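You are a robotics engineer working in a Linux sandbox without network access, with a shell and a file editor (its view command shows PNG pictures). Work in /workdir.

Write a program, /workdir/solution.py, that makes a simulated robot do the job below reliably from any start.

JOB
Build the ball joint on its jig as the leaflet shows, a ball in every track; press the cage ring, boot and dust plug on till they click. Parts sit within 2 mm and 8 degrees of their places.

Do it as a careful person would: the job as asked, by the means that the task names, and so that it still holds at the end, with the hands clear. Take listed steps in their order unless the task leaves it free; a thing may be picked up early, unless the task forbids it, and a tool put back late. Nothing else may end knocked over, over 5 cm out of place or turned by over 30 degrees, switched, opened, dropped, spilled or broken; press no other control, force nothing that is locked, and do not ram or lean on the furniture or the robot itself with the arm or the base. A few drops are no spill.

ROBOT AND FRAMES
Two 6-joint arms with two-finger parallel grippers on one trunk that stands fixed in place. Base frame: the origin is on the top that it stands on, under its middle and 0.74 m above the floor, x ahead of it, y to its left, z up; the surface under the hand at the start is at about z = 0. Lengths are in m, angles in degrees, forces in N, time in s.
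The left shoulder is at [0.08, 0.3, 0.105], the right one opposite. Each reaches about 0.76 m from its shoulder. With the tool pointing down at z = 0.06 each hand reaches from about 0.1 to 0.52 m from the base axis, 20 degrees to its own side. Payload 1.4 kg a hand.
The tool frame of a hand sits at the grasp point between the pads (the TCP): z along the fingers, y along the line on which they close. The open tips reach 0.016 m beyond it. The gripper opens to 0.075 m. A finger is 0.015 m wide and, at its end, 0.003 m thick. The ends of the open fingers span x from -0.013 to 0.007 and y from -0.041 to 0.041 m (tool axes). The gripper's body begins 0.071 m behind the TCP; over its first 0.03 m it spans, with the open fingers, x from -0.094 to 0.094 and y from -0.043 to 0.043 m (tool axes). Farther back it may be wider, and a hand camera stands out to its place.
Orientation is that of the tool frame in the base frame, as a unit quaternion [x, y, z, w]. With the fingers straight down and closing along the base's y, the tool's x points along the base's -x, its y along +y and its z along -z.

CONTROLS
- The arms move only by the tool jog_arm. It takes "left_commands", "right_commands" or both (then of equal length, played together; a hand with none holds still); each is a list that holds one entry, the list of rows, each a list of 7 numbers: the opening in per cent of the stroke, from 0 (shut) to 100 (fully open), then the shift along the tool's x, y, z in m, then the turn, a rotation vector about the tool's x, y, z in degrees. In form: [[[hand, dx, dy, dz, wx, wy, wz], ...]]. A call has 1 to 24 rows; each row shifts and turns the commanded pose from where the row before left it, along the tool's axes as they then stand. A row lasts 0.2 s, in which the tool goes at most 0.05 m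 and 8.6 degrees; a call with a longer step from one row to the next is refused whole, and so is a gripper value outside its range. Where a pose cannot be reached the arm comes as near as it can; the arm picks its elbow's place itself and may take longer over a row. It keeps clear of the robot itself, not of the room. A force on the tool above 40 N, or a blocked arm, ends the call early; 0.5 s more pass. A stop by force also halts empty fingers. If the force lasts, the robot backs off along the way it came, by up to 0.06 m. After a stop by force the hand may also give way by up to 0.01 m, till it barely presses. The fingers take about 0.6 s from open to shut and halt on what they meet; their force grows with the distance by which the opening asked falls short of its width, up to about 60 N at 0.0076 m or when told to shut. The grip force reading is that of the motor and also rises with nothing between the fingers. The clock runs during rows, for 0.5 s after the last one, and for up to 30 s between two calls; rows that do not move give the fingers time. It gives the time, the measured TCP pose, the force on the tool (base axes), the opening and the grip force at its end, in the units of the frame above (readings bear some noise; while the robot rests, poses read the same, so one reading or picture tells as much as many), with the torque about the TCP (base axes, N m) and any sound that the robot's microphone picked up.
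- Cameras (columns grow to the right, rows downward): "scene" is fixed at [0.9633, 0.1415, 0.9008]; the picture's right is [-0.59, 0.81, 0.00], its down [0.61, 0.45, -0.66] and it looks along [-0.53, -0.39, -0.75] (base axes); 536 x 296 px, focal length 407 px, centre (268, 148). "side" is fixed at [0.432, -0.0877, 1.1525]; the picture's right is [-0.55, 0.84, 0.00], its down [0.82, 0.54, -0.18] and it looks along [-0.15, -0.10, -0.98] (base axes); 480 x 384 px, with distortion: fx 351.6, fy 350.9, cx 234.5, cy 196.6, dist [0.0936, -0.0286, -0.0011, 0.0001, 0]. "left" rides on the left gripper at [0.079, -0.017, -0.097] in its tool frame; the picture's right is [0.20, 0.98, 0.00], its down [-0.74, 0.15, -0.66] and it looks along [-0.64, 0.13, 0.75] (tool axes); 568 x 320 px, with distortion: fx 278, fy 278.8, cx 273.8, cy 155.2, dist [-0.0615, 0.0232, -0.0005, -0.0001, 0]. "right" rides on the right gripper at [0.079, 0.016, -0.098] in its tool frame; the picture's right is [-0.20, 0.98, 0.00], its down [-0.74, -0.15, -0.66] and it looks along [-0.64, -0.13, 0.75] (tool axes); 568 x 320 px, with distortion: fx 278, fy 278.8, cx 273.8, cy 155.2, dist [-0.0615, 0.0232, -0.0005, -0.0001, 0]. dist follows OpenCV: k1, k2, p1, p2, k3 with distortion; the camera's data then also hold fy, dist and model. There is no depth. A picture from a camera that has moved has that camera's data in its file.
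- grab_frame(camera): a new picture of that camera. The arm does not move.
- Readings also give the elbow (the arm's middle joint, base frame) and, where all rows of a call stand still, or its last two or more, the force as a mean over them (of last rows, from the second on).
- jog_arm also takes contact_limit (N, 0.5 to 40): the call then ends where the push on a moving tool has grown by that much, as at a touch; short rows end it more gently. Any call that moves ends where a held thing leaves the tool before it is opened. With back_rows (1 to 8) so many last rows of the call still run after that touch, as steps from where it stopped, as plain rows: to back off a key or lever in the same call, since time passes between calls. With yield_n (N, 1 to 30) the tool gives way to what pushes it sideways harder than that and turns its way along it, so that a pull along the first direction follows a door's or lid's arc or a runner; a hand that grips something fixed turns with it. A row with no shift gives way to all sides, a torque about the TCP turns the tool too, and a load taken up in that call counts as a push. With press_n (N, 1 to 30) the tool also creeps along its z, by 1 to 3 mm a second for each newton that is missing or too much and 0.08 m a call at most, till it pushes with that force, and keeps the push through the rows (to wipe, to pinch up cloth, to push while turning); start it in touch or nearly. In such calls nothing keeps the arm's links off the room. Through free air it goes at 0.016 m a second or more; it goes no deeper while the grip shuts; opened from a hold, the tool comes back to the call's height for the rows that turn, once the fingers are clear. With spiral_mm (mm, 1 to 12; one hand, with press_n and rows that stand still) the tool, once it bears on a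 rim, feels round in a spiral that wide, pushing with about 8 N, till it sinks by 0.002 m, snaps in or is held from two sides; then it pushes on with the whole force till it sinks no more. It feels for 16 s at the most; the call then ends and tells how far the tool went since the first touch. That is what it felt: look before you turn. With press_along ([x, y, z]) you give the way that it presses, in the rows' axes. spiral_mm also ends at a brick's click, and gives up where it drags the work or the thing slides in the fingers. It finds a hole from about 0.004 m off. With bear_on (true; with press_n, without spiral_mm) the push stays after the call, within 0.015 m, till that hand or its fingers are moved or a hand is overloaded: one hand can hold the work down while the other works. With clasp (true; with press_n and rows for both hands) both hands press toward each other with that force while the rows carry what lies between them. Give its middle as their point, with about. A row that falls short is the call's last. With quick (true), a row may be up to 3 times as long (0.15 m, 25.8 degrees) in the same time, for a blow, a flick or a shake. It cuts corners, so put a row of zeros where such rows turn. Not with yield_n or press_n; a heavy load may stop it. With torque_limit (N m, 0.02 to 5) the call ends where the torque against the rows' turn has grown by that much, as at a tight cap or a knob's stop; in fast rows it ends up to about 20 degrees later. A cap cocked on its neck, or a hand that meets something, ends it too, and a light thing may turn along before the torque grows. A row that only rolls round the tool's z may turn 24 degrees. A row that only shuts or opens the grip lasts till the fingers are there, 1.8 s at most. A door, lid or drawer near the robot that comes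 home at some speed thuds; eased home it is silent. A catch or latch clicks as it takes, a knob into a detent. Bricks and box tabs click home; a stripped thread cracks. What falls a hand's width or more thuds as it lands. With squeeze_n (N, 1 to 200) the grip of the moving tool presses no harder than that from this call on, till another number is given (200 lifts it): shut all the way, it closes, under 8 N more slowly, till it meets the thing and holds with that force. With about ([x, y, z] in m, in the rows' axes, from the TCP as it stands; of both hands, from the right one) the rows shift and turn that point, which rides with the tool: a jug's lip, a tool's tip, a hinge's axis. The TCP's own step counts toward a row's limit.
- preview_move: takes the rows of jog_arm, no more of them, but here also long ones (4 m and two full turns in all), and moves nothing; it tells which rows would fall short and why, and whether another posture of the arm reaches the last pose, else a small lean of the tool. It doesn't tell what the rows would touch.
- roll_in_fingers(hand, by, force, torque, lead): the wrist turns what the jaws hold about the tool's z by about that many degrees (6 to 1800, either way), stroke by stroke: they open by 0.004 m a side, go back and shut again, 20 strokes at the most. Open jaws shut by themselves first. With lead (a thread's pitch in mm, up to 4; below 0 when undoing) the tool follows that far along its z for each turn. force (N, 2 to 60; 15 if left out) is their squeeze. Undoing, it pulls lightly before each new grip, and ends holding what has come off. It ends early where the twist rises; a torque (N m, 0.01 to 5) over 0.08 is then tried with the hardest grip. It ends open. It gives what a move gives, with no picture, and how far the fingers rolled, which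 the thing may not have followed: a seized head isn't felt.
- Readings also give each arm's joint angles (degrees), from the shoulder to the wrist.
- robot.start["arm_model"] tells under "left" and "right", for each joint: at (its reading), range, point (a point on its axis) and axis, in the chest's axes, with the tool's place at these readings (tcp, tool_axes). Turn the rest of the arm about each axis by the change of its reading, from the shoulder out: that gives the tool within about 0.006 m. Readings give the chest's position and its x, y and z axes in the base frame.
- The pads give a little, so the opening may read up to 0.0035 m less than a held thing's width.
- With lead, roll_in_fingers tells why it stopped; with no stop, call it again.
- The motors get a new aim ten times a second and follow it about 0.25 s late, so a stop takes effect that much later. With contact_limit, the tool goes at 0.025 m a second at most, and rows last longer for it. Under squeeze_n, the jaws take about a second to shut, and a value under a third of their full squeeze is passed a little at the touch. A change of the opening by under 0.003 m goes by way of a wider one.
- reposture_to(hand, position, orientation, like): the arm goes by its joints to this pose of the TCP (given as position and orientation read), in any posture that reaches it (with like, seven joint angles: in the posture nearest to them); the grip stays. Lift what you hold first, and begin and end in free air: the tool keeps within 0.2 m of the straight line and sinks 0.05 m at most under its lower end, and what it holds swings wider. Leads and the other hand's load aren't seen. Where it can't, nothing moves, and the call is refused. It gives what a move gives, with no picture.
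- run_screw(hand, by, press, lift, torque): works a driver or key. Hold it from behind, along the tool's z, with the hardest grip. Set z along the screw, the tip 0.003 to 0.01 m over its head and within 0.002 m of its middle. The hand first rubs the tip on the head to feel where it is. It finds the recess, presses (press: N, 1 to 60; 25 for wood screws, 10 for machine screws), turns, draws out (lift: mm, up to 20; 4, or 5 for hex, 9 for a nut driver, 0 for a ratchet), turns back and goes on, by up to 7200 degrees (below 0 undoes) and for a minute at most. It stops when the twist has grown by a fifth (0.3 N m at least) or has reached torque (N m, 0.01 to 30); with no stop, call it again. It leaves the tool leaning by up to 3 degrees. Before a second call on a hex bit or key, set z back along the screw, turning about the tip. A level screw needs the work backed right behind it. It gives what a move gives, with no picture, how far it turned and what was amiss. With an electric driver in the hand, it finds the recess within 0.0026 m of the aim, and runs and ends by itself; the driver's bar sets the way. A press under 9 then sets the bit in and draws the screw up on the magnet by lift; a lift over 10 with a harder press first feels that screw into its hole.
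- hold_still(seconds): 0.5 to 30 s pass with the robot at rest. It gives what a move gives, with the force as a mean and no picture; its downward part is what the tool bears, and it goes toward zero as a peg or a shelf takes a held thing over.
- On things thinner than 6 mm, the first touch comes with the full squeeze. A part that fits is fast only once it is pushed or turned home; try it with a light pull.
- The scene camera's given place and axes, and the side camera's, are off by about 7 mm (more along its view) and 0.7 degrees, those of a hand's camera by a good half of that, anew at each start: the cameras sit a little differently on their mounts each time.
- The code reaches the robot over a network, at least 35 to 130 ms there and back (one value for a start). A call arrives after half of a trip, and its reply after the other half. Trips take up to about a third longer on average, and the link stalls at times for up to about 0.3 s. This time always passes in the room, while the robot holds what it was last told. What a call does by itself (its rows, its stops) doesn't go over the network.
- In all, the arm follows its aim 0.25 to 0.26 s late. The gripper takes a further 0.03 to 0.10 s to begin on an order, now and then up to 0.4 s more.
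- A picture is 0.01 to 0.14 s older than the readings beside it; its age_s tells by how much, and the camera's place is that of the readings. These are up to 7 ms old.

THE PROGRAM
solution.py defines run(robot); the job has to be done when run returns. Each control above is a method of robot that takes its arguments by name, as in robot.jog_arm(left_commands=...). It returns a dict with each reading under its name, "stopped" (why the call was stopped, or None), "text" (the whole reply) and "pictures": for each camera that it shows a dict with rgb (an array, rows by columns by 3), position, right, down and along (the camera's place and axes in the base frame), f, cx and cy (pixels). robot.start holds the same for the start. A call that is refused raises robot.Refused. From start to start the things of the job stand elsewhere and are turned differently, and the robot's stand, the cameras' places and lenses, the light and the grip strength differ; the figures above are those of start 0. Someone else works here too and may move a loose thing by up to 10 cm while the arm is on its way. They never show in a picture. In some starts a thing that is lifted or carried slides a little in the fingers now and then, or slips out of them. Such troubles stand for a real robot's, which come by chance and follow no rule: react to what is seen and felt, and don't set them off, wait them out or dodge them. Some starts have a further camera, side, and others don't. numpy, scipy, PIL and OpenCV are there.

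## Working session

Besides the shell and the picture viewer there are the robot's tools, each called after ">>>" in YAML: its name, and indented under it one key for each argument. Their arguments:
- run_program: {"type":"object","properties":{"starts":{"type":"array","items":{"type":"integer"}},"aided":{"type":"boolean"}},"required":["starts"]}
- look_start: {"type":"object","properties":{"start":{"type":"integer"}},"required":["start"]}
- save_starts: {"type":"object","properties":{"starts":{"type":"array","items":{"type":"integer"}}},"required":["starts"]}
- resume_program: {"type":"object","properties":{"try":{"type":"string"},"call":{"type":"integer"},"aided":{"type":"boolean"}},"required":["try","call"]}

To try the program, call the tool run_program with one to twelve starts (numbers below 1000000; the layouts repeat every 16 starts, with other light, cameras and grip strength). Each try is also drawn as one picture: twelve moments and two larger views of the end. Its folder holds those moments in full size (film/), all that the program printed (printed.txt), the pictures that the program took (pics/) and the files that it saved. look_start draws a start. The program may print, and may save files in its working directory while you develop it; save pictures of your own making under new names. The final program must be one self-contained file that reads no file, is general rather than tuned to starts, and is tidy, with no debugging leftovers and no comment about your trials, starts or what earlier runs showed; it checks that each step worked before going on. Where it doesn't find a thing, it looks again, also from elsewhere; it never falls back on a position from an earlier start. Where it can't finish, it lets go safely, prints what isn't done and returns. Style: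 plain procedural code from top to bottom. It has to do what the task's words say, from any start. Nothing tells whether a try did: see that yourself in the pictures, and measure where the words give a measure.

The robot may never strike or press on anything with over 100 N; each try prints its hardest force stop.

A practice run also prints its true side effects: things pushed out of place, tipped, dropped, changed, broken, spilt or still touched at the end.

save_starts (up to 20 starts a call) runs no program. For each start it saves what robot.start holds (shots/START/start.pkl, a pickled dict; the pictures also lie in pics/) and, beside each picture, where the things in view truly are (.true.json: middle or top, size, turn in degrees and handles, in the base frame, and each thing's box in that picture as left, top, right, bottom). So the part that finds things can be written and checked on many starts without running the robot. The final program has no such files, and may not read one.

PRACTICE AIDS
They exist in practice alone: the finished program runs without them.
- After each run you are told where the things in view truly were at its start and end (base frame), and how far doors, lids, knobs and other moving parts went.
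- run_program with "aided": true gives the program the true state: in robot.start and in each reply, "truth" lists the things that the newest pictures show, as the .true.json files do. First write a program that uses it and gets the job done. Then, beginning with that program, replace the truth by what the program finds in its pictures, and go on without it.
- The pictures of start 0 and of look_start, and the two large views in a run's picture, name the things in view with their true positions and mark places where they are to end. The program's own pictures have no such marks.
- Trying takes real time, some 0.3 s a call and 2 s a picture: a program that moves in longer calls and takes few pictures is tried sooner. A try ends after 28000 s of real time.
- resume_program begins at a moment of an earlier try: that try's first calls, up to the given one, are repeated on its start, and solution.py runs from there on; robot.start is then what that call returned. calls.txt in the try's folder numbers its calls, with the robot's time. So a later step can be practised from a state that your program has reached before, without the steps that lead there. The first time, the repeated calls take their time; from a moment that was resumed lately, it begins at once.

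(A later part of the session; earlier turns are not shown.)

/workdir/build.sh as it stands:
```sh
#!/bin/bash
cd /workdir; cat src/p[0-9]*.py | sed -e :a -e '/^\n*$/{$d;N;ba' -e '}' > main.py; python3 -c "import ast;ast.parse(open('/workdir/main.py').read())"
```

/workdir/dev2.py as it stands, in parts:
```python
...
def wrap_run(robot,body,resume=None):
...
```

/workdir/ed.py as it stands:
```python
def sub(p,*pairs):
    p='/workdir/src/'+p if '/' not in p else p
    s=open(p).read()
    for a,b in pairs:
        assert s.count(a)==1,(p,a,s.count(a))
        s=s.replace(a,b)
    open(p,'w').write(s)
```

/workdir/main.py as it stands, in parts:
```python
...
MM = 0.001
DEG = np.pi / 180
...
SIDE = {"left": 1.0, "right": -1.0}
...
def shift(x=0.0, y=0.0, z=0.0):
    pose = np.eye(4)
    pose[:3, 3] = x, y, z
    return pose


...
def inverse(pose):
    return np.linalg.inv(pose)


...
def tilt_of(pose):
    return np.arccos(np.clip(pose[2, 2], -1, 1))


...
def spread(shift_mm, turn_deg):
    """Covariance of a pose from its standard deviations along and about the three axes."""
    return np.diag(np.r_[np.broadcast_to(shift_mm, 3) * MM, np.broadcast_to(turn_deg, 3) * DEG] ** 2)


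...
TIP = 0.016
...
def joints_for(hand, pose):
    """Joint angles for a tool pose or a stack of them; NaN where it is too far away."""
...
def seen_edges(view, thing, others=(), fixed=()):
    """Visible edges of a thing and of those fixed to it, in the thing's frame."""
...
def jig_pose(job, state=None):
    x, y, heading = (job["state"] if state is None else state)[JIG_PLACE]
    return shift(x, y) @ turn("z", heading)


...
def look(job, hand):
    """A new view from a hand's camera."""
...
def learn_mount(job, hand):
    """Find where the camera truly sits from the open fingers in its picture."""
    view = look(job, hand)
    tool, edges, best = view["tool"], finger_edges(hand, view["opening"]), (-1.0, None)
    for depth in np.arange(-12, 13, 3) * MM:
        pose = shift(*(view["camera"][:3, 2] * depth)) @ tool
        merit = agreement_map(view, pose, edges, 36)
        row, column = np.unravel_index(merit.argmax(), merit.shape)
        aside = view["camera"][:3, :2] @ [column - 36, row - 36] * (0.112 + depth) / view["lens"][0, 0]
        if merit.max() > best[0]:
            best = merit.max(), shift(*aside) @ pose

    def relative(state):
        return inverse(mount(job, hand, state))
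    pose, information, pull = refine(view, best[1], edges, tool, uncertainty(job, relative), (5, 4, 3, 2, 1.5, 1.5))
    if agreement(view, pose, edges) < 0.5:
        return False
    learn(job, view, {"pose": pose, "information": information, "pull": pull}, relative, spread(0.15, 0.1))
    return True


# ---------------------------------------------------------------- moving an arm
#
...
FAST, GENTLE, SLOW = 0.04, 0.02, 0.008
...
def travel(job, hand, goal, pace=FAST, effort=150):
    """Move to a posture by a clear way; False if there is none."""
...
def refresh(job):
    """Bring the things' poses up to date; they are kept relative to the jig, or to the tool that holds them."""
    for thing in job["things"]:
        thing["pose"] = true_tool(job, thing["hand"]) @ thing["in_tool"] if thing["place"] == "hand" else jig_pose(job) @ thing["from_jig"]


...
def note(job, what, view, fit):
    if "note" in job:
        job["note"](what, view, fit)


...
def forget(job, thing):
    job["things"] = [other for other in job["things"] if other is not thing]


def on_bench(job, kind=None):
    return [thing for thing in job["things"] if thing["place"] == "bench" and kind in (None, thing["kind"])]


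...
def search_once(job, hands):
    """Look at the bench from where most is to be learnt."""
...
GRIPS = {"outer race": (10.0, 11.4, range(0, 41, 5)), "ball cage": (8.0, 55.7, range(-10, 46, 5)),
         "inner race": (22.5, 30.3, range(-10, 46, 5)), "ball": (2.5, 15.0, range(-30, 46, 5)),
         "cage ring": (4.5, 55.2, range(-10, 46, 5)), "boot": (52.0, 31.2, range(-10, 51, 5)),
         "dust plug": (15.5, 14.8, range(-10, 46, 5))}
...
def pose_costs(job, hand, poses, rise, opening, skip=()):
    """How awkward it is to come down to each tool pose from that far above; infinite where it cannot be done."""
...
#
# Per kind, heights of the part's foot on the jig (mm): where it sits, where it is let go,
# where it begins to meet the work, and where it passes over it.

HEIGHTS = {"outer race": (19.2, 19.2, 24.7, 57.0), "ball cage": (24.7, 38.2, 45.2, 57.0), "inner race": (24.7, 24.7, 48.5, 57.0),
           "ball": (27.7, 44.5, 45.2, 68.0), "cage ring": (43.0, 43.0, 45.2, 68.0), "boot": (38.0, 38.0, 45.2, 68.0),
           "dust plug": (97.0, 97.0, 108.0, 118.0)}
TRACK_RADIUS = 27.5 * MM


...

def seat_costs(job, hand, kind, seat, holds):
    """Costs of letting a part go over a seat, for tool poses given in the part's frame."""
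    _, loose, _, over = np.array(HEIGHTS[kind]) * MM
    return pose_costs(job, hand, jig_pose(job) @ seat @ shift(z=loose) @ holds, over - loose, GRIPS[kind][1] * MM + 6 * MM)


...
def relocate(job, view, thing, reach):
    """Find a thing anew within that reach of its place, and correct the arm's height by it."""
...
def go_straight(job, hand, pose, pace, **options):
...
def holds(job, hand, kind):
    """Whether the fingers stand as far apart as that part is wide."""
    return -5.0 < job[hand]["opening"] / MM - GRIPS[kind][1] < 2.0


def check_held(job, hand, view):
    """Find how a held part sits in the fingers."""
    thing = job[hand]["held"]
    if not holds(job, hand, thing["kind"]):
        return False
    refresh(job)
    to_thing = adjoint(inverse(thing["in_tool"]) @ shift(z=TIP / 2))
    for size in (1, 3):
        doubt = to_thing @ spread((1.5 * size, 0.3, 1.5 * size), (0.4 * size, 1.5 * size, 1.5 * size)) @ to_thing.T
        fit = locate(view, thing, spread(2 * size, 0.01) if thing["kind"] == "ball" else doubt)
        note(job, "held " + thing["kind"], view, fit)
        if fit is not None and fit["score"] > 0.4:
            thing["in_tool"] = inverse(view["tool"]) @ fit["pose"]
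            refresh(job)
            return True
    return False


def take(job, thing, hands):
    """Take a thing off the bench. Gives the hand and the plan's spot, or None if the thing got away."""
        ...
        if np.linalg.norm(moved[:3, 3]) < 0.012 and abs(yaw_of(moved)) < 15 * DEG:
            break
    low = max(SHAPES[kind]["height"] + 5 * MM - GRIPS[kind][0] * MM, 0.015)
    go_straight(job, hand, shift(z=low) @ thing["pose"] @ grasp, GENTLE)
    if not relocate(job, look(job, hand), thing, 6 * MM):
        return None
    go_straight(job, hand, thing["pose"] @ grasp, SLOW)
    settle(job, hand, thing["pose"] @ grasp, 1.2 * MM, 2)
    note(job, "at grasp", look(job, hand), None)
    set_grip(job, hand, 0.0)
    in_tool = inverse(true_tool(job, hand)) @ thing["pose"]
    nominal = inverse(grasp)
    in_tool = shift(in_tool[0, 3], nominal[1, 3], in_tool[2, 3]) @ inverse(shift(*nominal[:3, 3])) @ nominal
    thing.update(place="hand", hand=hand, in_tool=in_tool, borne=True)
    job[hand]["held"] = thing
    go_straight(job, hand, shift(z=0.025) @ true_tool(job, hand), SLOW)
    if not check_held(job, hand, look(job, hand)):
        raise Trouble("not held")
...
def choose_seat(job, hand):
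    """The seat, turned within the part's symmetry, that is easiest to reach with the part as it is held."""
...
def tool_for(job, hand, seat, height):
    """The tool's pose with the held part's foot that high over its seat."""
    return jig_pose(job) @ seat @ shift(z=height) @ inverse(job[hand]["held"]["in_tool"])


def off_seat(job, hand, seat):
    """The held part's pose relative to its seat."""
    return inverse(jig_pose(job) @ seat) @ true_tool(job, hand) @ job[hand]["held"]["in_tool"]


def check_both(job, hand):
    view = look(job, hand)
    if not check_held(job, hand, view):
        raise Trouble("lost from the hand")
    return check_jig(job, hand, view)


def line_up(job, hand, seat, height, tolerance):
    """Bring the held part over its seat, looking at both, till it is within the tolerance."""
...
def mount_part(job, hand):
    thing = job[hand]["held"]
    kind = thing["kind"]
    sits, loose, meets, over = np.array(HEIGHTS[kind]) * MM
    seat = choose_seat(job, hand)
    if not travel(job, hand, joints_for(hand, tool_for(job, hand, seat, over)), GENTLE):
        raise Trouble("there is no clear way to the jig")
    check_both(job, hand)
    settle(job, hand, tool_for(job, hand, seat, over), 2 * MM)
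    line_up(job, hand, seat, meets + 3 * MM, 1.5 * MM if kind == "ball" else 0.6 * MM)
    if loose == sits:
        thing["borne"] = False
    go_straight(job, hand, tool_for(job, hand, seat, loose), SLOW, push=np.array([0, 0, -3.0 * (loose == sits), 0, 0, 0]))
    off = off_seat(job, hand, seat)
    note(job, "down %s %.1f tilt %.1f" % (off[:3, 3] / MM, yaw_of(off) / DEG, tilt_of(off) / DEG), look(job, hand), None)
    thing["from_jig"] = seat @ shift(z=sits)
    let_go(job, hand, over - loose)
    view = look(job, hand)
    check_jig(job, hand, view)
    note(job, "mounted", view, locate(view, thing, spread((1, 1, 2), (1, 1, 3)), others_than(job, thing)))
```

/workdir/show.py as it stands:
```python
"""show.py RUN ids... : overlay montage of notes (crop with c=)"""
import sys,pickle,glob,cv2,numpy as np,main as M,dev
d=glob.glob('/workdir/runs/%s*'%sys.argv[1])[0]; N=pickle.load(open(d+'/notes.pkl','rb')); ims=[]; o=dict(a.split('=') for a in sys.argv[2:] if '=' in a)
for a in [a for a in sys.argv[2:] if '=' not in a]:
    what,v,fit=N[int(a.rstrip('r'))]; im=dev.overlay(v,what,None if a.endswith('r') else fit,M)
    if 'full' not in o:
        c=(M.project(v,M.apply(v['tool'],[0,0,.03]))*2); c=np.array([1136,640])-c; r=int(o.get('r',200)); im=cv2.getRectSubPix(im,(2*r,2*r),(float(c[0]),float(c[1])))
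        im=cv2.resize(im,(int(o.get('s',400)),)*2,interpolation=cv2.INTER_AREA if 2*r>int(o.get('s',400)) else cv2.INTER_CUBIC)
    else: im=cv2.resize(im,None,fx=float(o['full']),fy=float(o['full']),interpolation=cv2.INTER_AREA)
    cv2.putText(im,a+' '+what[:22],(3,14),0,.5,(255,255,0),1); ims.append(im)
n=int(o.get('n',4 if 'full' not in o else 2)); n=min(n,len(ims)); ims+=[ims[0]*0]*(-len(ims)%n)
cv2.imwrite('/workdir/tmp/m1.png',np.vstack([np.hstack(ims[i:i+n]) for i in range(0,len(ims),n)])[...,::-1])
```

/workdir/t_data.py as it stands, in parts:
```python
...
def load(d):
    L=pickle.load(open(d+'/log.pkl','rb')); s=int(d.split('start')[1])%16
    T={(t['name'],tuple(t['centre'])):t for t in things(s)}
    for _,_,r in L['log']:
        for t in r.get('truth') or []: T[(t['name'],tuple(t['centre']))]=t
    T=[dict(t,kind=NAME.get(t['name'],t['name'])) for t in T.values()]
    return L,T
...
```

```bash
cd /workdir && cut -c1-170 runs/010_start7/out.txt | head -60; wc -l main.py
```

```text
6 #0 recognise 0.89 0.86 497 [284.32 277.8    0.23] y3.4 t0.4 
6 #1 jig 0.86 497 [284.32 277.8    0.22] y3.4 t0.4 
8 #2 jig 0.85 516 [281.68 264.38  -1.55] y3.1 t1.4 
10 #3 jig 0.83 559 [281.15 275.14  -1.93] y-0.3 t0.6 
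12 #4 jig 0.88 488 [279.28 272.08  -0.24] y0.0 t0.5 
14 #5 jig 0.87 565 [280.76 274.79  -1.18] y0.0 t0.2 
16 #6 jig 0.76 548 [280.21 269.83  -2.59] y-0.1 t1.0 
missing ['boot']
missing []
19  outer race merit 0.16 0.66 0 [256.64 456.57   0.  ] y24.8 t0.0 TRUE c [258. 452.  13.] d [-1.36  4.57  0.  ] yaw 25.0 tilt 0
19  ball merit 0.50 0.00 0 [255.77 367.07   0.  ] y0.0 t0.0 TRUE c [257. 369.   8.] d [-1.23 -1.93 -0.5 ] yaw -12.0 tilt 0
19  ball merit 0.15 0.00 0 [693.05 166.07   0.  ] y0.0 t0.0 TRUE c [418. 208.   8.] d [275.05 -41.93  -0.5 ] yaw 14.0 tilt 0
19  ball merit 0.50 0.00 0 [446.6  265.46   0.  ] y0.0 t0.0 TRUE c [418. 208.   8.] d [28.6  57.46 -0.5 ] yaw 14.0 tilt 0
19  ball merit 0.50 0.00 0 [412.12 210.49   0.  ] y0.0 t0.0 TRUE c [418. 208.   8.] d [-5.88  2.49 -0.5 ] yaw 14.0 tilt 0
19  ball cage merit 0.21 0.76 0 [377.41 519.39   0.  ] y21.2 t0.0 TRUE c [380. 516.   9.] d [-2.59  3.39  0.25] yaw 21.0 tilt 0
19  dust plug merit 0.31 0.81 0 [163.54 245.39   0.  ] y4.0 t0.0 TRUE c [165. 242.  15.] d [-1.46  3.39 -0.5 ] yaw -7.0 tilt 0
19  ball merit 0.50 0.00 0 [135.95 194.77   0.  ] y0.0 t0.0 TRUE c [138. 190.   8.] d [-2.05  4.77 -0.5 ] yaw -26.0 tilt 0
19  inner race merit 0.20 0.60 0 [403.28 345.73   0.  ] y22.8 t0.0 TRUE c [404. 344.  17.] d [-0.72  1.73  0.  ] yaw 24.0 tilt 0
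19  inner race merit 0.03 0.43 0 [561.94 227.53   0.  ] y-1.4 t0.0 TRUE c [404. 344.  17.] d [ 157.94 -116.47    0.  ] yaw 24.0 tilt 0
19  ball merit 0.25 0.00 0 [193.3  137.48   0.  ] y0.0 t0.0 TRUE c [191. 128.   8.] d [ 2.3   9.48 -0.5 ] yaw 1.0 tilt 0
19  cage ring merit 0.29 0.91 0 [127.91 106.14   0.  ] y-1.4 t0.0 TRUE c [130. 103.   6.] d [-2.09  3.14  0.  ] yaw 23.0 tilt 0
19  boot merit 0.22 0.74 0 [408.01  22.36   0.  ] y-0.0 t0.0 TRUE c [411.  18.  35.] d [-2.99  4.36 -0.25] yaw 5.0 tilt 0
19  ball merit 0.07 0.00 0 [ 91.66 402.33   0.  ] y0.0 t0.0 TRUE c [257. 369.   8.] d [-165.34   33.33   -0.5 ] yaw -12.0 tilt 0
SNAP 19 outer race clock None
22 #7 outer race 0.67 380 [253.92 456.01  -0.43] y24.8 t0.2 TRUE c [258. 452.  13.] d [-4.07  3.96 -0.43] yaw 25.0 tilt 0
24 #8 outer race 0.67 352 [254.25 455.5   -0.32] y24.6 t0.3 TRUE c [258. 452.  13.] d [-3.77  3.44 -0.32] yaw 25.0 tilt 0
26 #9 at grasp 
29 #10 held outer race 0.72 276 [253.39 456.74  24.53] y24.2 t0.3 TRUE c [256. 453.  38.] d [-2.65  3.8  -0.47] yaw 24.0 tilt 1
SNAP 29 held clock None
33 #11 held outer race 0.73 276 [279.62 273.5   57.79] y-0.1 t0.3 TRUE c [282. 270.  71.] d [-2.3   3.47 -0.21] yaw 0.0 tilt 1
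33 #12 jig 0.83 288 [280.72 273.18  -0.68] y0.0 t0.2 
40 #13 held outer race 0.71 275 [280.41 273.3   26.86] y-0.3 t0.6 TRUE c [282. 271.  40.] d [-1.46  2.24 -0.15] yaw 0.0 tilt 1
40 #14 jig 0.83 280 [281.49 272.39   0.06] y-0.1 t0.1 
40  off [-1.25 -0.53 26.81] -0.2 tilt 0.7 
47 #15 held outer race 0.72 276 [279.95 272.68  27.75] y0.2 t0.3 TRUE c [281. 270.  41.] d [-1.02  2.73 -0.25] yaw 0.0 tilt 1
47 #16 jig 0.83 284 [282.04 273.04  -0.22] y0.2 t0.1 
47  off [-0.68 -1.93 27.91] 0.0 tilt 0.3 
52 #17 held outer race 0.72 275 [281.25 272.92  27.02] y-0.1 t0.1 TRUE c [284. 270.  40.] d [-2.75  2.9   0.02] yaw 0.0 tilt 0
52 #18 jig 0.83 276 [280.6  273.16  -0.14] y-0.0 t0.2 
52  off [ 0.46  0.34 27.17] -0.1 tilt 0.2 
54 #19 down [-0.21 -0.85 19.48] -0.5 tilt 0.4 
57 #20 jig 0.78 634 [281.32 272.71   0.33] y-0.1 t0.1 
57 #21 mounted 0.75 338 [281.03 273.03  19.79] y-0.5 t0.3 
SNAP 57 ball cage clock None
60 #22 ball cage 0.73 255 [377.62 520.74  -0.35] y20.7 t0.5 TRUE c [380. 516.   9.] d [-2.35  4.67 -0.1 ] yaw 21.0 tilt 0
62 #23 ball cage 0.77 253 [376.74 520.45  -1.15] y21.0 t0.4 TRUE c [380. 516.   9.] d [-3.21  4.42 -0.9 ] yaw 21.0 tilt 0
66 #24 at grasp 
69 #25 held ball cage 0.77 232 [377.42 518.46  20.39] y20.5 t0.7 TRUE c [380. 516.  29.] d [-2.46  2.44  0.64] yaw 21.0 tilt 1
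SNAP 69 held clock None
Traceback (most recent call last):
  File "/workdir/dev2.py", line 22, in wrap_run
    try: body(job)
         ~~~~^^^^^
  File "solution.py", line 15, in body
    h,spot=take(job,thing,list(SIDE)); job['snap']('held'); mount_part(job,h)
                                                            ~~~~~~~~~~^^^^^^^
  File "/workdir/main.py", line 1782, in mount_part
    seat = choose_seat(job, hand)
  File "/workdir/main.py", line 1735, in choose_seat
    raise Trouble("the %s arm cannot bring the %s to its seat" % (hand, kind))
1797 main.py
```

```bash
cd /workdir && python3 show.py 010 7 9r 10 17 19r 21 24r 25 r=240 s=380
```

```text
(no output)
```

View /workdir/tmp/m1.png

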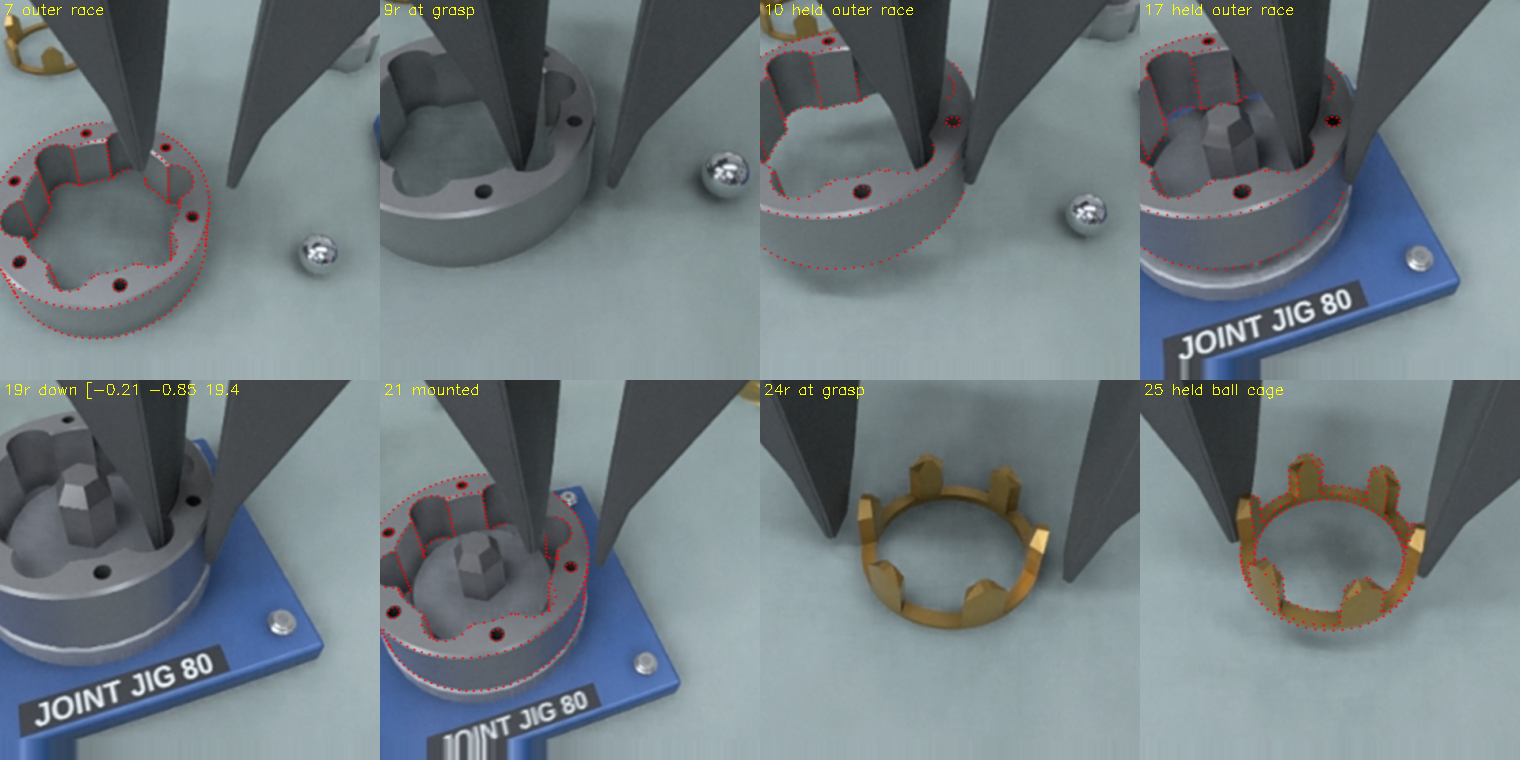

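```bash
cd /workdir && python3 - <<'EOF'
from ed import sub
sub('p10_grasp.py',
('''# Per kind, heights of the part's foot on the jig (mm): where it sits, where it is let go,
# where it begins to meet the work, and where it passes over it.
''','''# Per kind, heights of the part's foot on the jig (mm): where it sits, where it begins to meet
# the work, and where it passes over it.
'''),
('''HEIGHTS = {"outer race": (19.2, 19.2, 24.7, 57.0), "ball cage": (24.7, 38.2, 45.2, 57.0), "inner race": (24.7, 24.7, 48.5, 57.0),
           "ball": (27.7, 44.5, 45.2, 68.0), "cage ring": (43.0, 43.0, 45.2, 68.0), "boot": (38.0, 38.0, 45.2, 68.0),
           "dust plug": (97.0, 97.0, 108.0, 118.0)}
TRACK_RADIUS = 27.5 * MM
''','''HEIGHTS = {"outer race": (19.8, 25.3, 58.0), "ball cage": (25.3, 45.8, 58.0), "inner race": (25.3, 49.0, 58.0),
           "ball": (28.0, 45.8, 68.0), "cage ring": (43.0, 45.8, 68.0), "boot": (38.0, 45.8, 68.0),
           "dust plug": (97.0, 108.0, 118.0)}
TRACK_RADIUS, RACE_TOP = 27.5 * MM, 45.8 * MM
'''),
('''def seat_costs(job, hand, kind, seat, holds):
    """Costs of letting a part go over a seat, for tool poses given in the part's frame."""
    _, loose, _, over = np.array(HEIGHTS[kind]) * MM
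    return pose_costs(job, hand, jig_pose(job) @ seat @ shift(z=loose) @ holds, over - loose, GRIPS[kind][1] * MM + 6 * MM)
''','''def release_height(kind, holds):
    """How low the part's foot gets before the finger tips, at these tool poses in its frame, come near the outer race."""
    corners = np.array([(x, y * GRIPS[kind][1] / 2, TIP / MM, 1 / MM) for x in (-7.3, 6) for y in (-1, 1)]) * MM
    tips = (holds[..., 2, :] @ corners.T).min(-1)
    return np.maximum(HEIGHTS[kind][0] * MM, (RACE_TOP + 1.2 * MM - tips) * (kind != "outer race"))


def seat_costs(job, hand, kind, seat, holds):
    """Costs of letting a part go over a seat, for tool poses given in the part's frame."""
    poses, loose = jig_pose(job) @ seat @ holds, release_height(kind, holds)
    poses[..., 2, 3] += loose
    return pose_costs(job, hand, poses, HEIGHTS[kind][2] * MM - loose.min(), GRIPS[kind][1] * MM + 6 * MM)
'''))
sub('p12_place.py',
('''    sits, loose, meets, over = np.array(HEIGHTS[kind]) * MM
    seat = choose_seat(job, hand)
''','''    sits, meets, over = np.array(HEIGHTS[kind]) * MM
    seat = choose_seat(job, hand)
'''),
('''    if loose == sits:
        thing["borne"] = False
''','''    loose = release_height(kind, inverse(thing["in_tool"]))
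    if loose == sits:
        thing["borne"] = False
'''))
EOF
./build.sh; cat > solution.py <<'EOF'
import sys; sys.path.insert(0,'/workdir')
from main import *
import dev2
def body(job):
    mount_part(job,'left')
    for kind in ['inner race']+['ball']*6:
        job['snap'](kind)
        thing=max(on_bench(job,kind),key=lambda t:t['merit'])
        h,spot=take(job,thing,list(SIDE)); job['snap']('held'); mount_part(job,h)
    job['snap']('end')
def run(robot): dev2.wrap_run(robot,body,('010_start7',69))
EOF
tail -3 runs/010_start7/calls.txt | cut -c1-150
```

```text
67 79.5 s jog_arm
68 81.0 s jog_arm
69 81.1 s grab_frame
```

>>> resume_program:
  try: "010_start7"
  call: 69
  aided: true

```text
start 7: the program ran to its end; ended at 143 s after 73 calls; force stops 0; side effects: bj ball4 is still touched; picture: runs/011_start7/film.png
truly, at the start (base frame, m): outer race middle [0.258, 0.452, 0.013], turned -5.0 degrees; ball cage middle [0.38, 0.516, 0.009], turned -9.0 degrees; inner race middle [0.404, 0.344, 0.017], turned 54.0 degrees; steel ball middle [0.449, 0.264, 0.008], turned -4.0 degrees; steel ball middle [0.418, 0.208, 0.008], turned 44.0 degrees; steel ball middle [0.138, 0.19, 0.008], turned -116.0 degrees; steel ball middle [0.191, 0.128, 0.008], turned -89.0 degrees; steel ball middle [0.257, 0.369, 0.008], turned 18.0 degrees; steel ball middle [0.146, -0.018, 0.008], turned 13.0 degrees; cage ring middle [0.13, 0.103, 0.006], turned 173.0 degrees; rubber boot middle [0.411, 0.018, 0.035], turned 155.0 degrees; dust plug middle [0.165, 0.242, 0.015], turned -37.0 degrees; stepped jaw middle [0.383, -0.119, 0.012], turned -87.0 degrees; stepped jaw middle [0.327, -0.119, 0.012], turned -96.0 degrees; leaflet middle [0.617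, -0.4, 0.133], turned -90.0 degrees; leaflet middle [0.596, 0.145, 0.133], turned -93.0 degrees
truly, at the end (base frame, m): outer race middle [0.283, 0.27, 0.033], turned -30.0 degrees; ball cage middle [0.282, 0.27, 0.034], turned -30.0 degrees; inner race middle [0.283, 0.27, 0.042], turned 29.0 degrees; steel ball middle [0.449, 0.264, 0.008], turned -4.0 degrees; steel ball middle [0.418, 0.208, 0.008], turned 44.0 degrees; steel ball middle [0.138, 0.19, 0.008], turned -116.0 degrees; steel ball middle [0.191, 0.128, 0.008], turned -89.0 degrees; steel ball middle [0.258, 0.368, 0.032], turned 18.0 degrees; steel ball middle [0.146, -0.018, 0.008], turned 13.0 degrees; cage ring middle [0.13, 0.103, 0.006], turned 173.0 degrees; rubber boot middle [0.411, 0.018, 0.035], turned 155.0 degrees; dust plug middle [0.165, 0.242, 0.015], turned -37.0 degrees; stepped jaw middle [0.383, -0.119, 0.012], turned -87.0 degrees; stepped jaw middle [0.327, -0.119, 0.012], turned -96.0 degrees; leaflet middle [0.617, -0.4, 0.133], turned -90.0 degrees; stepped jaw middle [0.267, -0.119, 0.012], turned -86.0 degrees
wrap_run
    try: body(job)
         ~~~~^^^^^
  File "solution.py", line 9, in body
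    h,spot=take(job,thing,list(SIDE)); job['snap']('held'); mount_part(job,h)
           ~~~~^^^^^^^^^^^^^^^^^^^^^^
  File "/workdir/main.py", line 1725, in take
    raise Trouble("not held")
main.Trouble: not held
```

```bash
cd /workdir && grep -v '^ \|Trace' runs/011_start7/out.txt | cut -c1-150; N=$(python3 -c "import pickle;print(len(pickle.load(open('runs/011_start7/notes.pkl','rb'))))"); python3 show.py 011 $((N-7))r $((N-6)) $((N-5)) $((N-4)) $((N-3))r $((N-2)) $((N-2))r 6r r=170 s=380
```

```text
72 #0 held ball cage 0.70 231 [281.28 273.26  59.44] y-0.1 t0.4 TRUE c [283. 271.  69.] d [-1.79  2.23 -0.31] yaw 0.0 tilt 0
72 #1 jig 0.74 563 [280.6  272.45  -0.01] y-0.2 t0.1 
79 #2 held ball cage 0.72 231 [280.16 273.31  48.69] y0.1 t0.1 TRUE c [282. 271.  59.] d [-1.85  2.31 -1.06] yaw 0.0 tilt 0
79 #3 jig 0.76 547 [281.19 272.89  -0.01] y-0.1 t0.0 
79  off [-1.05  0.41 48.7 ] 0.1 tilt 0.1 
82 #4 held ball cage 0.74 232 [281.3  272.77  48.53] y-0.1 t0.2 TRUE c [282. 270.  59.] d [-0.68  2.78 -1.22] yaw 0.0 tilt 0
82 #5 jig 0.75 552 [281.48 272.53  -0.26] y-0.1 t0.1 
82  off [-0.17  0.15 48.75] -0.1 tilt 0.1 
84 #6 down [-0.31 -0.27 41.32] 0.1 tilt 0.1 
87 #7 jig 0.75 817 [281.12 273.04  -0.18] y-0.1 t0.1 
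87 #8 mounted 0.69 196 [280.88 272.78  24.67] y0.2 t0.2 
SNAP 87 inner race clock None
90 #9 inner race 0.47 201 [402.16 348.01  -2.2 ] y23.9 t0.3 TRUE c [404. 344.  17.] d [-1.75  3.97 -2.2 ] yaw 24.0 tilt 0
92 #10 inner race 0.52 198 [403.64 348.59  -1.15] y24.5 t0.4 TRUE c [404. 344.  17.] d [-0.32  4.49 -1.15] yaw 24.0 tilt 0
96 #11 at grasp 
99 #12 held inner race 0.56 149 [404.93 350.21  22.07] y24.2 t0.8 TRUE c [405. 346.  40.] d [-0.1   3.97 -0.93] yaw 24.0 tilt 0
SNAP 99 held clock None
102 #13 held inner race 0.59 151 [280.85 273.5   58.77] y1.1 t0.5 TRUE c [282. 271.  77.] d [-1.01  2.52 -1.23] yaw 0.0 tilt 1
102 #14 jig 0.75 549 [280.39 272.25   0.31] y-0.2 t0.1 
110 #15 held inner race 0.58 151 [281.04 272.17  51.52] y-0.5 t0.6 TRUE c [281. 270.  70.] d [ 0.01  2.33 -1.48] yaw -2.0 tilt 1
110 #16 jig 0.79 533 [281.96 272.69   0.35] y-0.0 t0.2 
110  off [ 0.09 -0.93 51.18] -0.4 tilt 0.5 
117 #17 held inner race 0.55 145 [282.05 272.79  52.35] y0.6 t0.3 TRUE c [283. 269.  71.] d [-1.01  3.73 -1.65] yaw -1.0 tilt 1
117 #18 jig 0.78 531 [281.09 273.23   0.24] y0.0 t0.1 
117  off [ 0.81  0.63 52.14] 0.6 tilt 0.2 
123 #19 held inner race 0.57 145 [281.26 273.47  52.  ] y0.1 t0.5 TRUE c [282. 271.  71.] d [-0.77  2.32 -2.  ] yaw -1.0 tilt 1
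123 #20 jig 0.78 536 [281.16 272.26  -0.07] y-0.1 t0.1 
123  off [-0.91  0.62 52.06] 0.2 tilt 0.6 
125 #21 held inner race 0.56 151 [281.07 272.52  51.28] y-0.3 t0.2 TRUE c [281. 269.  70.] d [ 0.13  3.54 -1.72] yaw -1.0 tilt 1
125 #22 jig 0.79 531 [281.38 273.34   0.05] y0.0 t0.1 
125  off [ 0.49 -0.6  51.24] -0.3 tilt 0.3 
127 #23 down [ 0.16  0.74 23.27] 0.3 tilt 0.2 
130 #24 jig 0.75 785 [280.87 272.94  -0.53] y-0.1 t0.1 
130 #25 mounted 0.67 182 [282.67 273.05  23.11] y-0.3 t0.5 
SNAP 130 ball clock None
133 #26 ball 4.7 0.39 37 [252.7  370.69  -2.77] y-0.0 t0.0 TRUE c [257. 369.   8.] d [-4.3   1.69 -3.27] yaw -12.0 tilt 0
135 #27 ball 8.9 0.70 37 [255.39 372.78  -2.21] y0.0 t0.0 TRUE c [257. 369.   8.] d [-1.61  3.78 -2.71] yaw -12.0 tilt 0
139 #28 at grasp 
142 #29 held ball 0.38 16 [257.82 372.51  18.58] y0.5 t0.6 TRUE c [258. 368.  32.] d [-0.23  4.57 -5.92] yaw -12.0 tilt 2
142 #30 held ball 0.37 16 [258.72 372.9   17.19] y0.5 t0.6 TRUE c [258. 368.  32.] d [ 0.67  4.96 -7.32] yaw -12.0 tilt 2
main.Trouble: not held
```

View /workdir/tmp/m1.png

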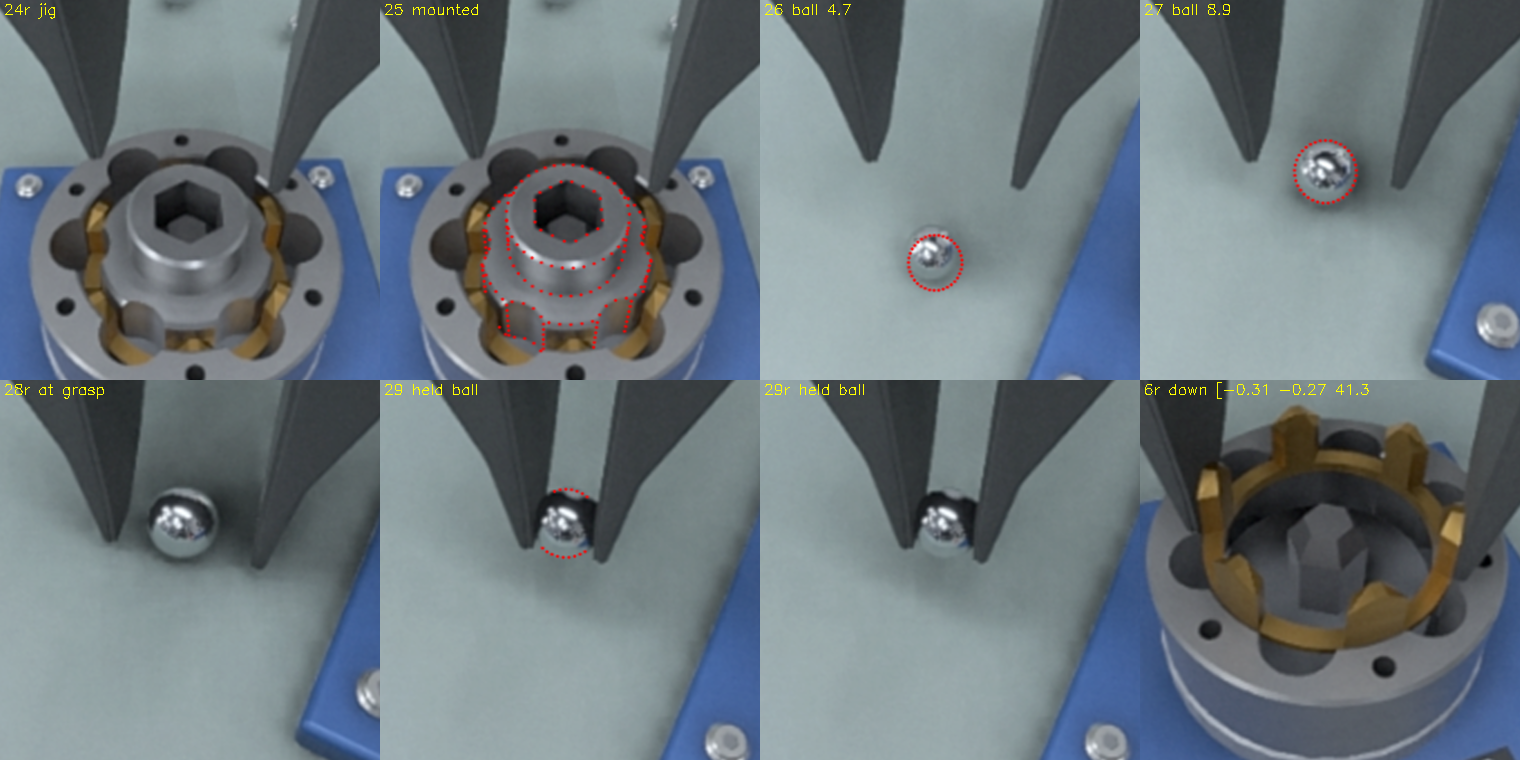

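```bash
cd /workdir && python3 - <<'EOF'
from ed import sub
sub('p11_take.py',
('''        return False
    refresh(job)
    to_thing =''','''        return False
    refresh(job)
    if thing["kind"] == "ball":
        note(job, "held ball", view, {"pose": thing["pose"], "edges": seen_edges(view, thing), "score": 0, "points": 0})
        return True
    to_thing ='''),
('''spread(2 * size, 0.01) if thing["kind"] == "ball" else doubt)''','''doubt)'''),
('''    note(job, "at grasp", look(job, hand), None)
''','''    if not relocate(job, look(job, hand), thing, 4 * MM):
        return None
'''))
sub('p10_grasp.py',('"outer race": (19.8, 25.3, 58.0), "ball cage": (25.3, 45.8, 58.0), "inner race": (25.3, 49.0, 58.0)','"outer race": (19.8, 25.0, 58.0), "ball cage": (25.0, 45.8, 58.0), "inner race": (25.0, 49.0, 58.0)'))
EOF
./build.sh; cat > solution.py <<'EOF'
import sys; sys.path.insert(0,'/workdir')
from main import *
import dev2
def body(job):
    for kind in ['ball']*6:
        job['snap'](kind)
        thing=max(on_bench(job,kind),key=lambda t:t['merit'])
        h,spot=take(job,thing,list(SIDE)); mount_part(job,h)
    job['snap']('ring')
    h,spot=take(job,on_bench(job,'cage ring')[0],list(SIDE)); job['snap']('held')
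def run(robot): dev2.wrap_run(robot,body,('011_start7',130))
EOF
tail -1 runs/011_start7/calls.txt
```

```text
142 142.6 s grab_frame
```

>>> resume_program:
  try: "011_start7"
  call: 130
  aided: true

```text
start 7: the program ran to its end; ended at 241 s after 111 calls; force stops 0; side effects: none; picture: runs/012_start7/film.png
truly, at the start (base frame, m): outer race middle [0.258, 0.452, 0.013], turned -5.0 degrees; ball cage middle [0.38, 0.516, 0.009], turned -9.0 degrees; inner race middle [0.404, 0.344, 0.017], turned 54.0 degrees; steel ball middle [0.449, 0.264, 0.008], turned -4.0 degrees; steel ball middle [0.418, 0.208, 0.008], turned 44.0 degrees; steel ball middle [0.138, 0.19, 0.008], turned -116.0 degrees; steel ball middle [0.191, 0.128, 0.008], turned -89.0 degrees; steel ball middle [0.257, 0.369, 0.008], turned 18.0 degrees; steel ball middle [0.146, -0.018, 0.008], turned 13.0 degrees; cage ring middle [0.13, 0.103, 0.006], turned 173.0 degrees; rubber boot middle [0.411, 0.018, 0.035], turned 155.0 degrees; dust plug middle [0.165, 0.242, 0.015], turned -37.0 degrees; stepped jaw middle [0.383, -0.119, 0.012], turned -87.0 degrees; stepped jaw middle [0.327, -0.119, 0.012], turned -96.0 degrees; leaflet middle [0.617, -0.4, 0.133], turned -90.0 degrees; leaflet middle [0.596, 0.145, 0.133], turned -93.0 degrees
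truly, at the end (base frame, m): outer race middle [0.283, 0.27, 0.033], turned -30.0 degrees; ball cage middle [0.282, 0.27, 0.034], turned -30.0 degrees; inner race middle [0.283, 0.27, 0.042], turned 29.0 degrees; steel ball middle [0.259, 0.256, 0.036], turned 131.0 degrees; steel ball middle [0.307, 0.283, 0.036], turned 134.0 degrees; steel ball middle [0.307, 0.256, 0.036], turned -116.0 degrees; steel ball middle [0.283, 0.242, 0.036], turned -93.0 degrees; steel ball middle [0.259, 0.284, 0.036], turned 28.0 degrees; steel ball middle [0.146, -0.018, 0.008], turned 13.0 degrees; cage ring middle [0.13, 0.103, 0.006], turned 173.0 degrees; rubber boot middle [0.411, 0.018, 0.035], turned 155.0 degrees; dust plug middle [0.165, 0.242, 0.015], turned -37.0 degrees; stepped jaw middle [0.383, -0.119, 0.012], turned -87.0 degrees; stepped jaw middle [0.327, -0.119, 0.012], turned -96.0 degrees; ball holder middle [0.263, 0.035, 0.005], turned -90.0 degrees; leaflet middle [0.617, -0.4, 0.133], turned -90.0 degrees
.py", line 1699, in take
    hand, grasp, spot = plan_move(job, thing, hands)
                        ~~~~~~~~~^^^^^^^^^^^^^^^^^^^
  File "/workdir/main.py", line 1610, in plan_move
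    raise Trouble("no arm can take the %s where it lies" % kind)
main.Trouble: no arm can take the ball where it lies
```

```bash
cd /workdir && grep -v '^ \|Trace\| jig ' runs/012_start7/out.txt | cut -c1-130 | sed 's/ y[-0-9.]* t[0-9.]*//' | tail -32; N=$(python3 -c "import pickle;print(len(pickle.load(open('runs/012_start7/notes.pkl','rb'))))"); python3 show.py 012 $((N-5))r $((N-3))r $((N-1))r $((N-1)) r=170 s=380
```

```text
SNAP 177 ball clock None
180 #22 ball 5.3 0.41 37 [416.74 209.77  -1.98] TRUE c [418. 208.   8.] d [-1.26  1.77 -2.48] yaw 14.0 tilt 0
182 #23 ball 8.3 0.66 37 [416.98 208.6   -3.2 ] TRUE c [418. 208.   8.] d [-1.02  0.6  -3.7 ] yaw 14.0 tilt 0
184 #24 ball 8.8 0.64 37 [416.38 209.08  -1.6 ] TRUE c [418. 208.   8.] d [-1.62  1.08 -2.1 ] yaw 14.0 tilt 0
187 #25 held ball 0.00 0 [416.68 210.59  22.61] TRUE c [419. 208.  30.] d [-2.25  2.57  0.11] yaw 14.0 tilt 2
189 #26 held ball 0.00 0 [305.76 287.82  69.52] TRUE c [307. 285.  77.] d [-1.26  2.82  0.02] yaw -16.0 tilt 2
191 #28 held ball 0.00 0 [305.57 286.53  48.77] TRUE c [308. 284.  56.] d [-2.42  2.57  0.27] yaw -15.0 tilt 2
191  off [ 0.97 -0.11 48.98] 0.3 tilt 0.1 
193 #30 down [ 0.41 -0.58 45.77] -0.2 tilt 0.1 
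196 #32 mounted 0.60 25 [305.35 286.81  35.26] 
SNAP 196 ball clock None
201 #33 ball 6.0 0.51 37 [136.83 191.79  -1.57] TRUE c [138. 190.   8.] d [-1.17  1.79 -2.07] yaw -26.0 tilt 0
203 #34 ball 10.3 0.76 37 [136.36 191.92  -1.9 ] TRUE c [138. 190.   8.] d [-1.64  1.92 -2.4 ] yaw -26.0 tilt 0
205 #35 ball 8.7 0.71 37 [136.59 191.55  -1.48] TRUE c [138. 190.   8.] d [-1.41  1.55 -1.98] yaw -26.0 tilt 0
208 #36 held ball 0.00 0 [135.86 192.32  26.27] TRUE c [138. 191.  34.] d [-2.19  1.33 -0.24] yaw -26.0 tilt 1
211 #37 held ball 0.00 0 [306.89 259.68  66.37] TRUE c [308. 257.  75.] d [-1.09  2.72 -1.13] yaw -26.0 tilt 5
214 #39 held ball 0.00 0 [304.8  258.74  48.97] TRUE c [306. 256.  58.] d [-1.19  2.72 -1.53] yaw -26.0 tilt 5
214  off [-0.   -0.25 48.92] -0.2 tilt 0.1 
216 #41 down [-0.46 -0.68 44.53] 0.3 tilt 0.3 
219 #43 mounted 0.57 27 [306.76 258.5   33.74] 
SNAP 219 ball clock None
223 #44 ball 3.6 0.27 37 [190.03 126.37  -1.68] TRUE c [191. 128.   8.] d [-0.97 -1.63 -2.18] yaw 1.0 tilt 0
225 #45 ball 7.3 0.55 37 [189.99 126.49  -0.66] TRUE c [191. 128.   8.] d [-1.01 -1.51 -1.16] yaw 1.0 tilt 0
227 #46 ball 8.0 0.63 37 [189.38 127.55   0.3 ] TRUE c [191. 128.   8.] d [-1.62 -0.45 -0.2 ] yaw 1.0 tilt 0
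230 #47 held ball 0.00 0 [189.7  127.43  25.65] TRUE c [191. 129.  33.] d [-1.35 -1.56  0.15] yaw 1.0 tilt 1
232 #48 held ball 0.00 0 [282.36 246.63  67.3 ] TRUE c [284. 245.  77.] d [-1.63  1.59 -2.2 ] yaw 2.0 tilt 10
236 #50 held ball 0.00 0 [280.99 246.4   49.01] TRUE c [282. 245.  58.] d [-1.    1.41 -1.49] yaw 1.0 tilt 9
236  off [-1.44 -0.4  48.81] 0.0 tilt 0.1 
238 #52 down [-0.27  0.45 43.81] 0.1 tilt 0.1 
241 #54 mounted 0.57 26 [281.34 244.86  35.76] 
SNAP 241 ball clock None
main.Trouble: no arm can take the ball where it lies
```

View /workdir/tmp/m1.png

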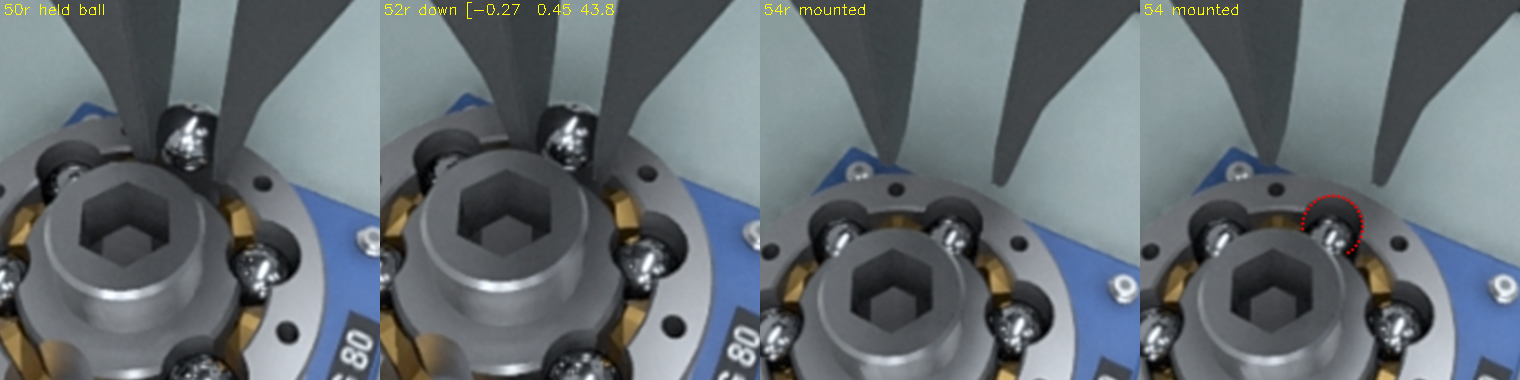

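```bash
cd /workdir
cat > solution.py <<'EOF'
import sys; sys.path.insert(0,'/workdir')
from main import *
import dev2
def body(job):
    for t in on_bench(job,'ball'): forget(job,t)
    while not [t for t in on_bench(job,'ball') if t['merit']>.15 and t['pose'][0,3]<.5]:
        search_once(job,['left']); print([(t['pose'][:2,3],t['merit']) for t in on_bench(job,'ball')])
    thing=max(on_bench(job,'ball'),key=lambda t:t['merit'])
    h,spot=take(job,thing,list(SIDE)); mount_part(job,h)
    job['snap']('ring')
    thing=on_bench(job,'cage ring')[0]
    hand,spot=take(job,thing,list(SIDE)); job['snap']('held')
    kind=thing['kind']; sits, meets, over = np.array(HEIGHTS[kind]) * MM
    seat = choose_seat(job, hand)
    travel(job, hand, joints_for(hand, tool_for(job, hand, seat, over)), GENTLE)
    check_both(job, hand)
    line_up(job, hand, seat, meets + 3 * MM, 0.6 * MM); job['snap']('lined')
    for z,F in ((45,0),(43,2),(43,5),(43,10),(43,15),(43,20)):
        ok=go_straight(job, hand, tool_for(job, hand, seat, z*MM), SLOW, push=np.array([0, 0, -F, 0, 0, 0.]))
        r=job[hand]['reply']; off=off_seat(job,hand,seat); print(z,F,ok,off[:3,3]/MM,tilt_of(off)/DEG,job[hand]['force'],r.get('sound'),r['stopped'])
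        check_both(job,hand); off=off_seat(job,hand,seat); print('   seen',off[:3,3]/MM,tilt_of(off)/DEG,thing['in_tool'][:3,3]/MM)
    print(r.keys(),r['text'])
def run(robot): dev2.wrap_run(robot,body,('012_start7',241))
EOF
```

```text
(no output)
```

>>> resume_program:
  try: "012_start7"
  call: 241
  aided: true

```text
start 7: the program ran to its end; ended at 323 s after 75 calls; force stops 0; side effects: bj ring is still touched; picture: runs/013_start7/film.png
truly, at the start (base frame, m): outer race middle [0.258, 0.452, 0.013], turned -5.0 degrees; ball cage middle [0.38, 0.516, 0.009], turned -9.0 degrees; inner race middle [0.404, 0.344, 0.017], turned 54.0 degrees; steel ball middle [0.449, 0.264, 0.008], turned -4.0 degrees; steel ball middle [0.418, 0.208, 0.008], turned 44.0 degrees; steel ball middle [0.138, 0.19, 0.008], turned -116.0 degrees; steel ball middle [0.191, 0.128, 0.008], turned -89.0 degrees; steel ball middle [0.257, 0.369, 0.008], turned 18.0 degrees; steel ball middle [0.146, -0.018, 0.008], turned 13.0 degrees; cage ring middle [0.13, 0.103, 0.006], turned 173.0 degrees; rubber boot middle [0.411, 0.018, 0.035], turned 155.0 degrees; dust plug middle [0.165, 0.242, 0.015], turned -37.0 degrees; stepped jaw middle [0.383, -0.119, 0.012], turned -87.0 degrees; stepped jaw middle [0.327, -0.119, 0.012], turned -96.0 degrees; leaflet middle [0.617, -0.4, 0.133], turned -90.0 degrees; leaflet middle [0.596, 0.145, 0.133], turned -93.0 degrees
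truly, at the end (base frame, m): outer race middle [0.283, 0.27, 0.033], turned -30.0 degrees; ball cage middle [0.282, 0.27, 0.034], turned -30.0 degrees; inner race middle [0.283, 0.27, 0.042], turned 29.0 degrees; steel ball middle [0.259, 0.256, 0.035], turned 131.0 degrees; steel ball middle [0.307, 0.283, 0.036], turned 134.0 degrees; steel ball middle [0.307, 0.256, 0.035], turned -116.0 degrees; steel ball middle [0.283, 0.242, 0.035], turned -93.0 degrees; steel ball middle [0.259, 0.284, 0.036], turned 26.0 degrees; steel ball middle [0.283, 0.297, 0.036], turned 163.0 degrees; cage ring middle [0.282, 0.27, 0.05], turned -111.0 degrees; rubber boot middle [0.411, 0.018, 0.035], turned 155.0 degrees; dust plug middle [0.165, 0.242, 0.015], turned -37.0 degrees; stepped jaw middle [0.383, -0.119, 0.012], turned -87.0 degrees; stepped jaw middle [0.327, -0.119, 0.012], turned -96.0 degrees; leaflet middle [0.617, -0.4, 0.133], turned -90.0 degrees; ball holder middle [0.263, 0.035, 0.005], turned -90.0 degrees
```

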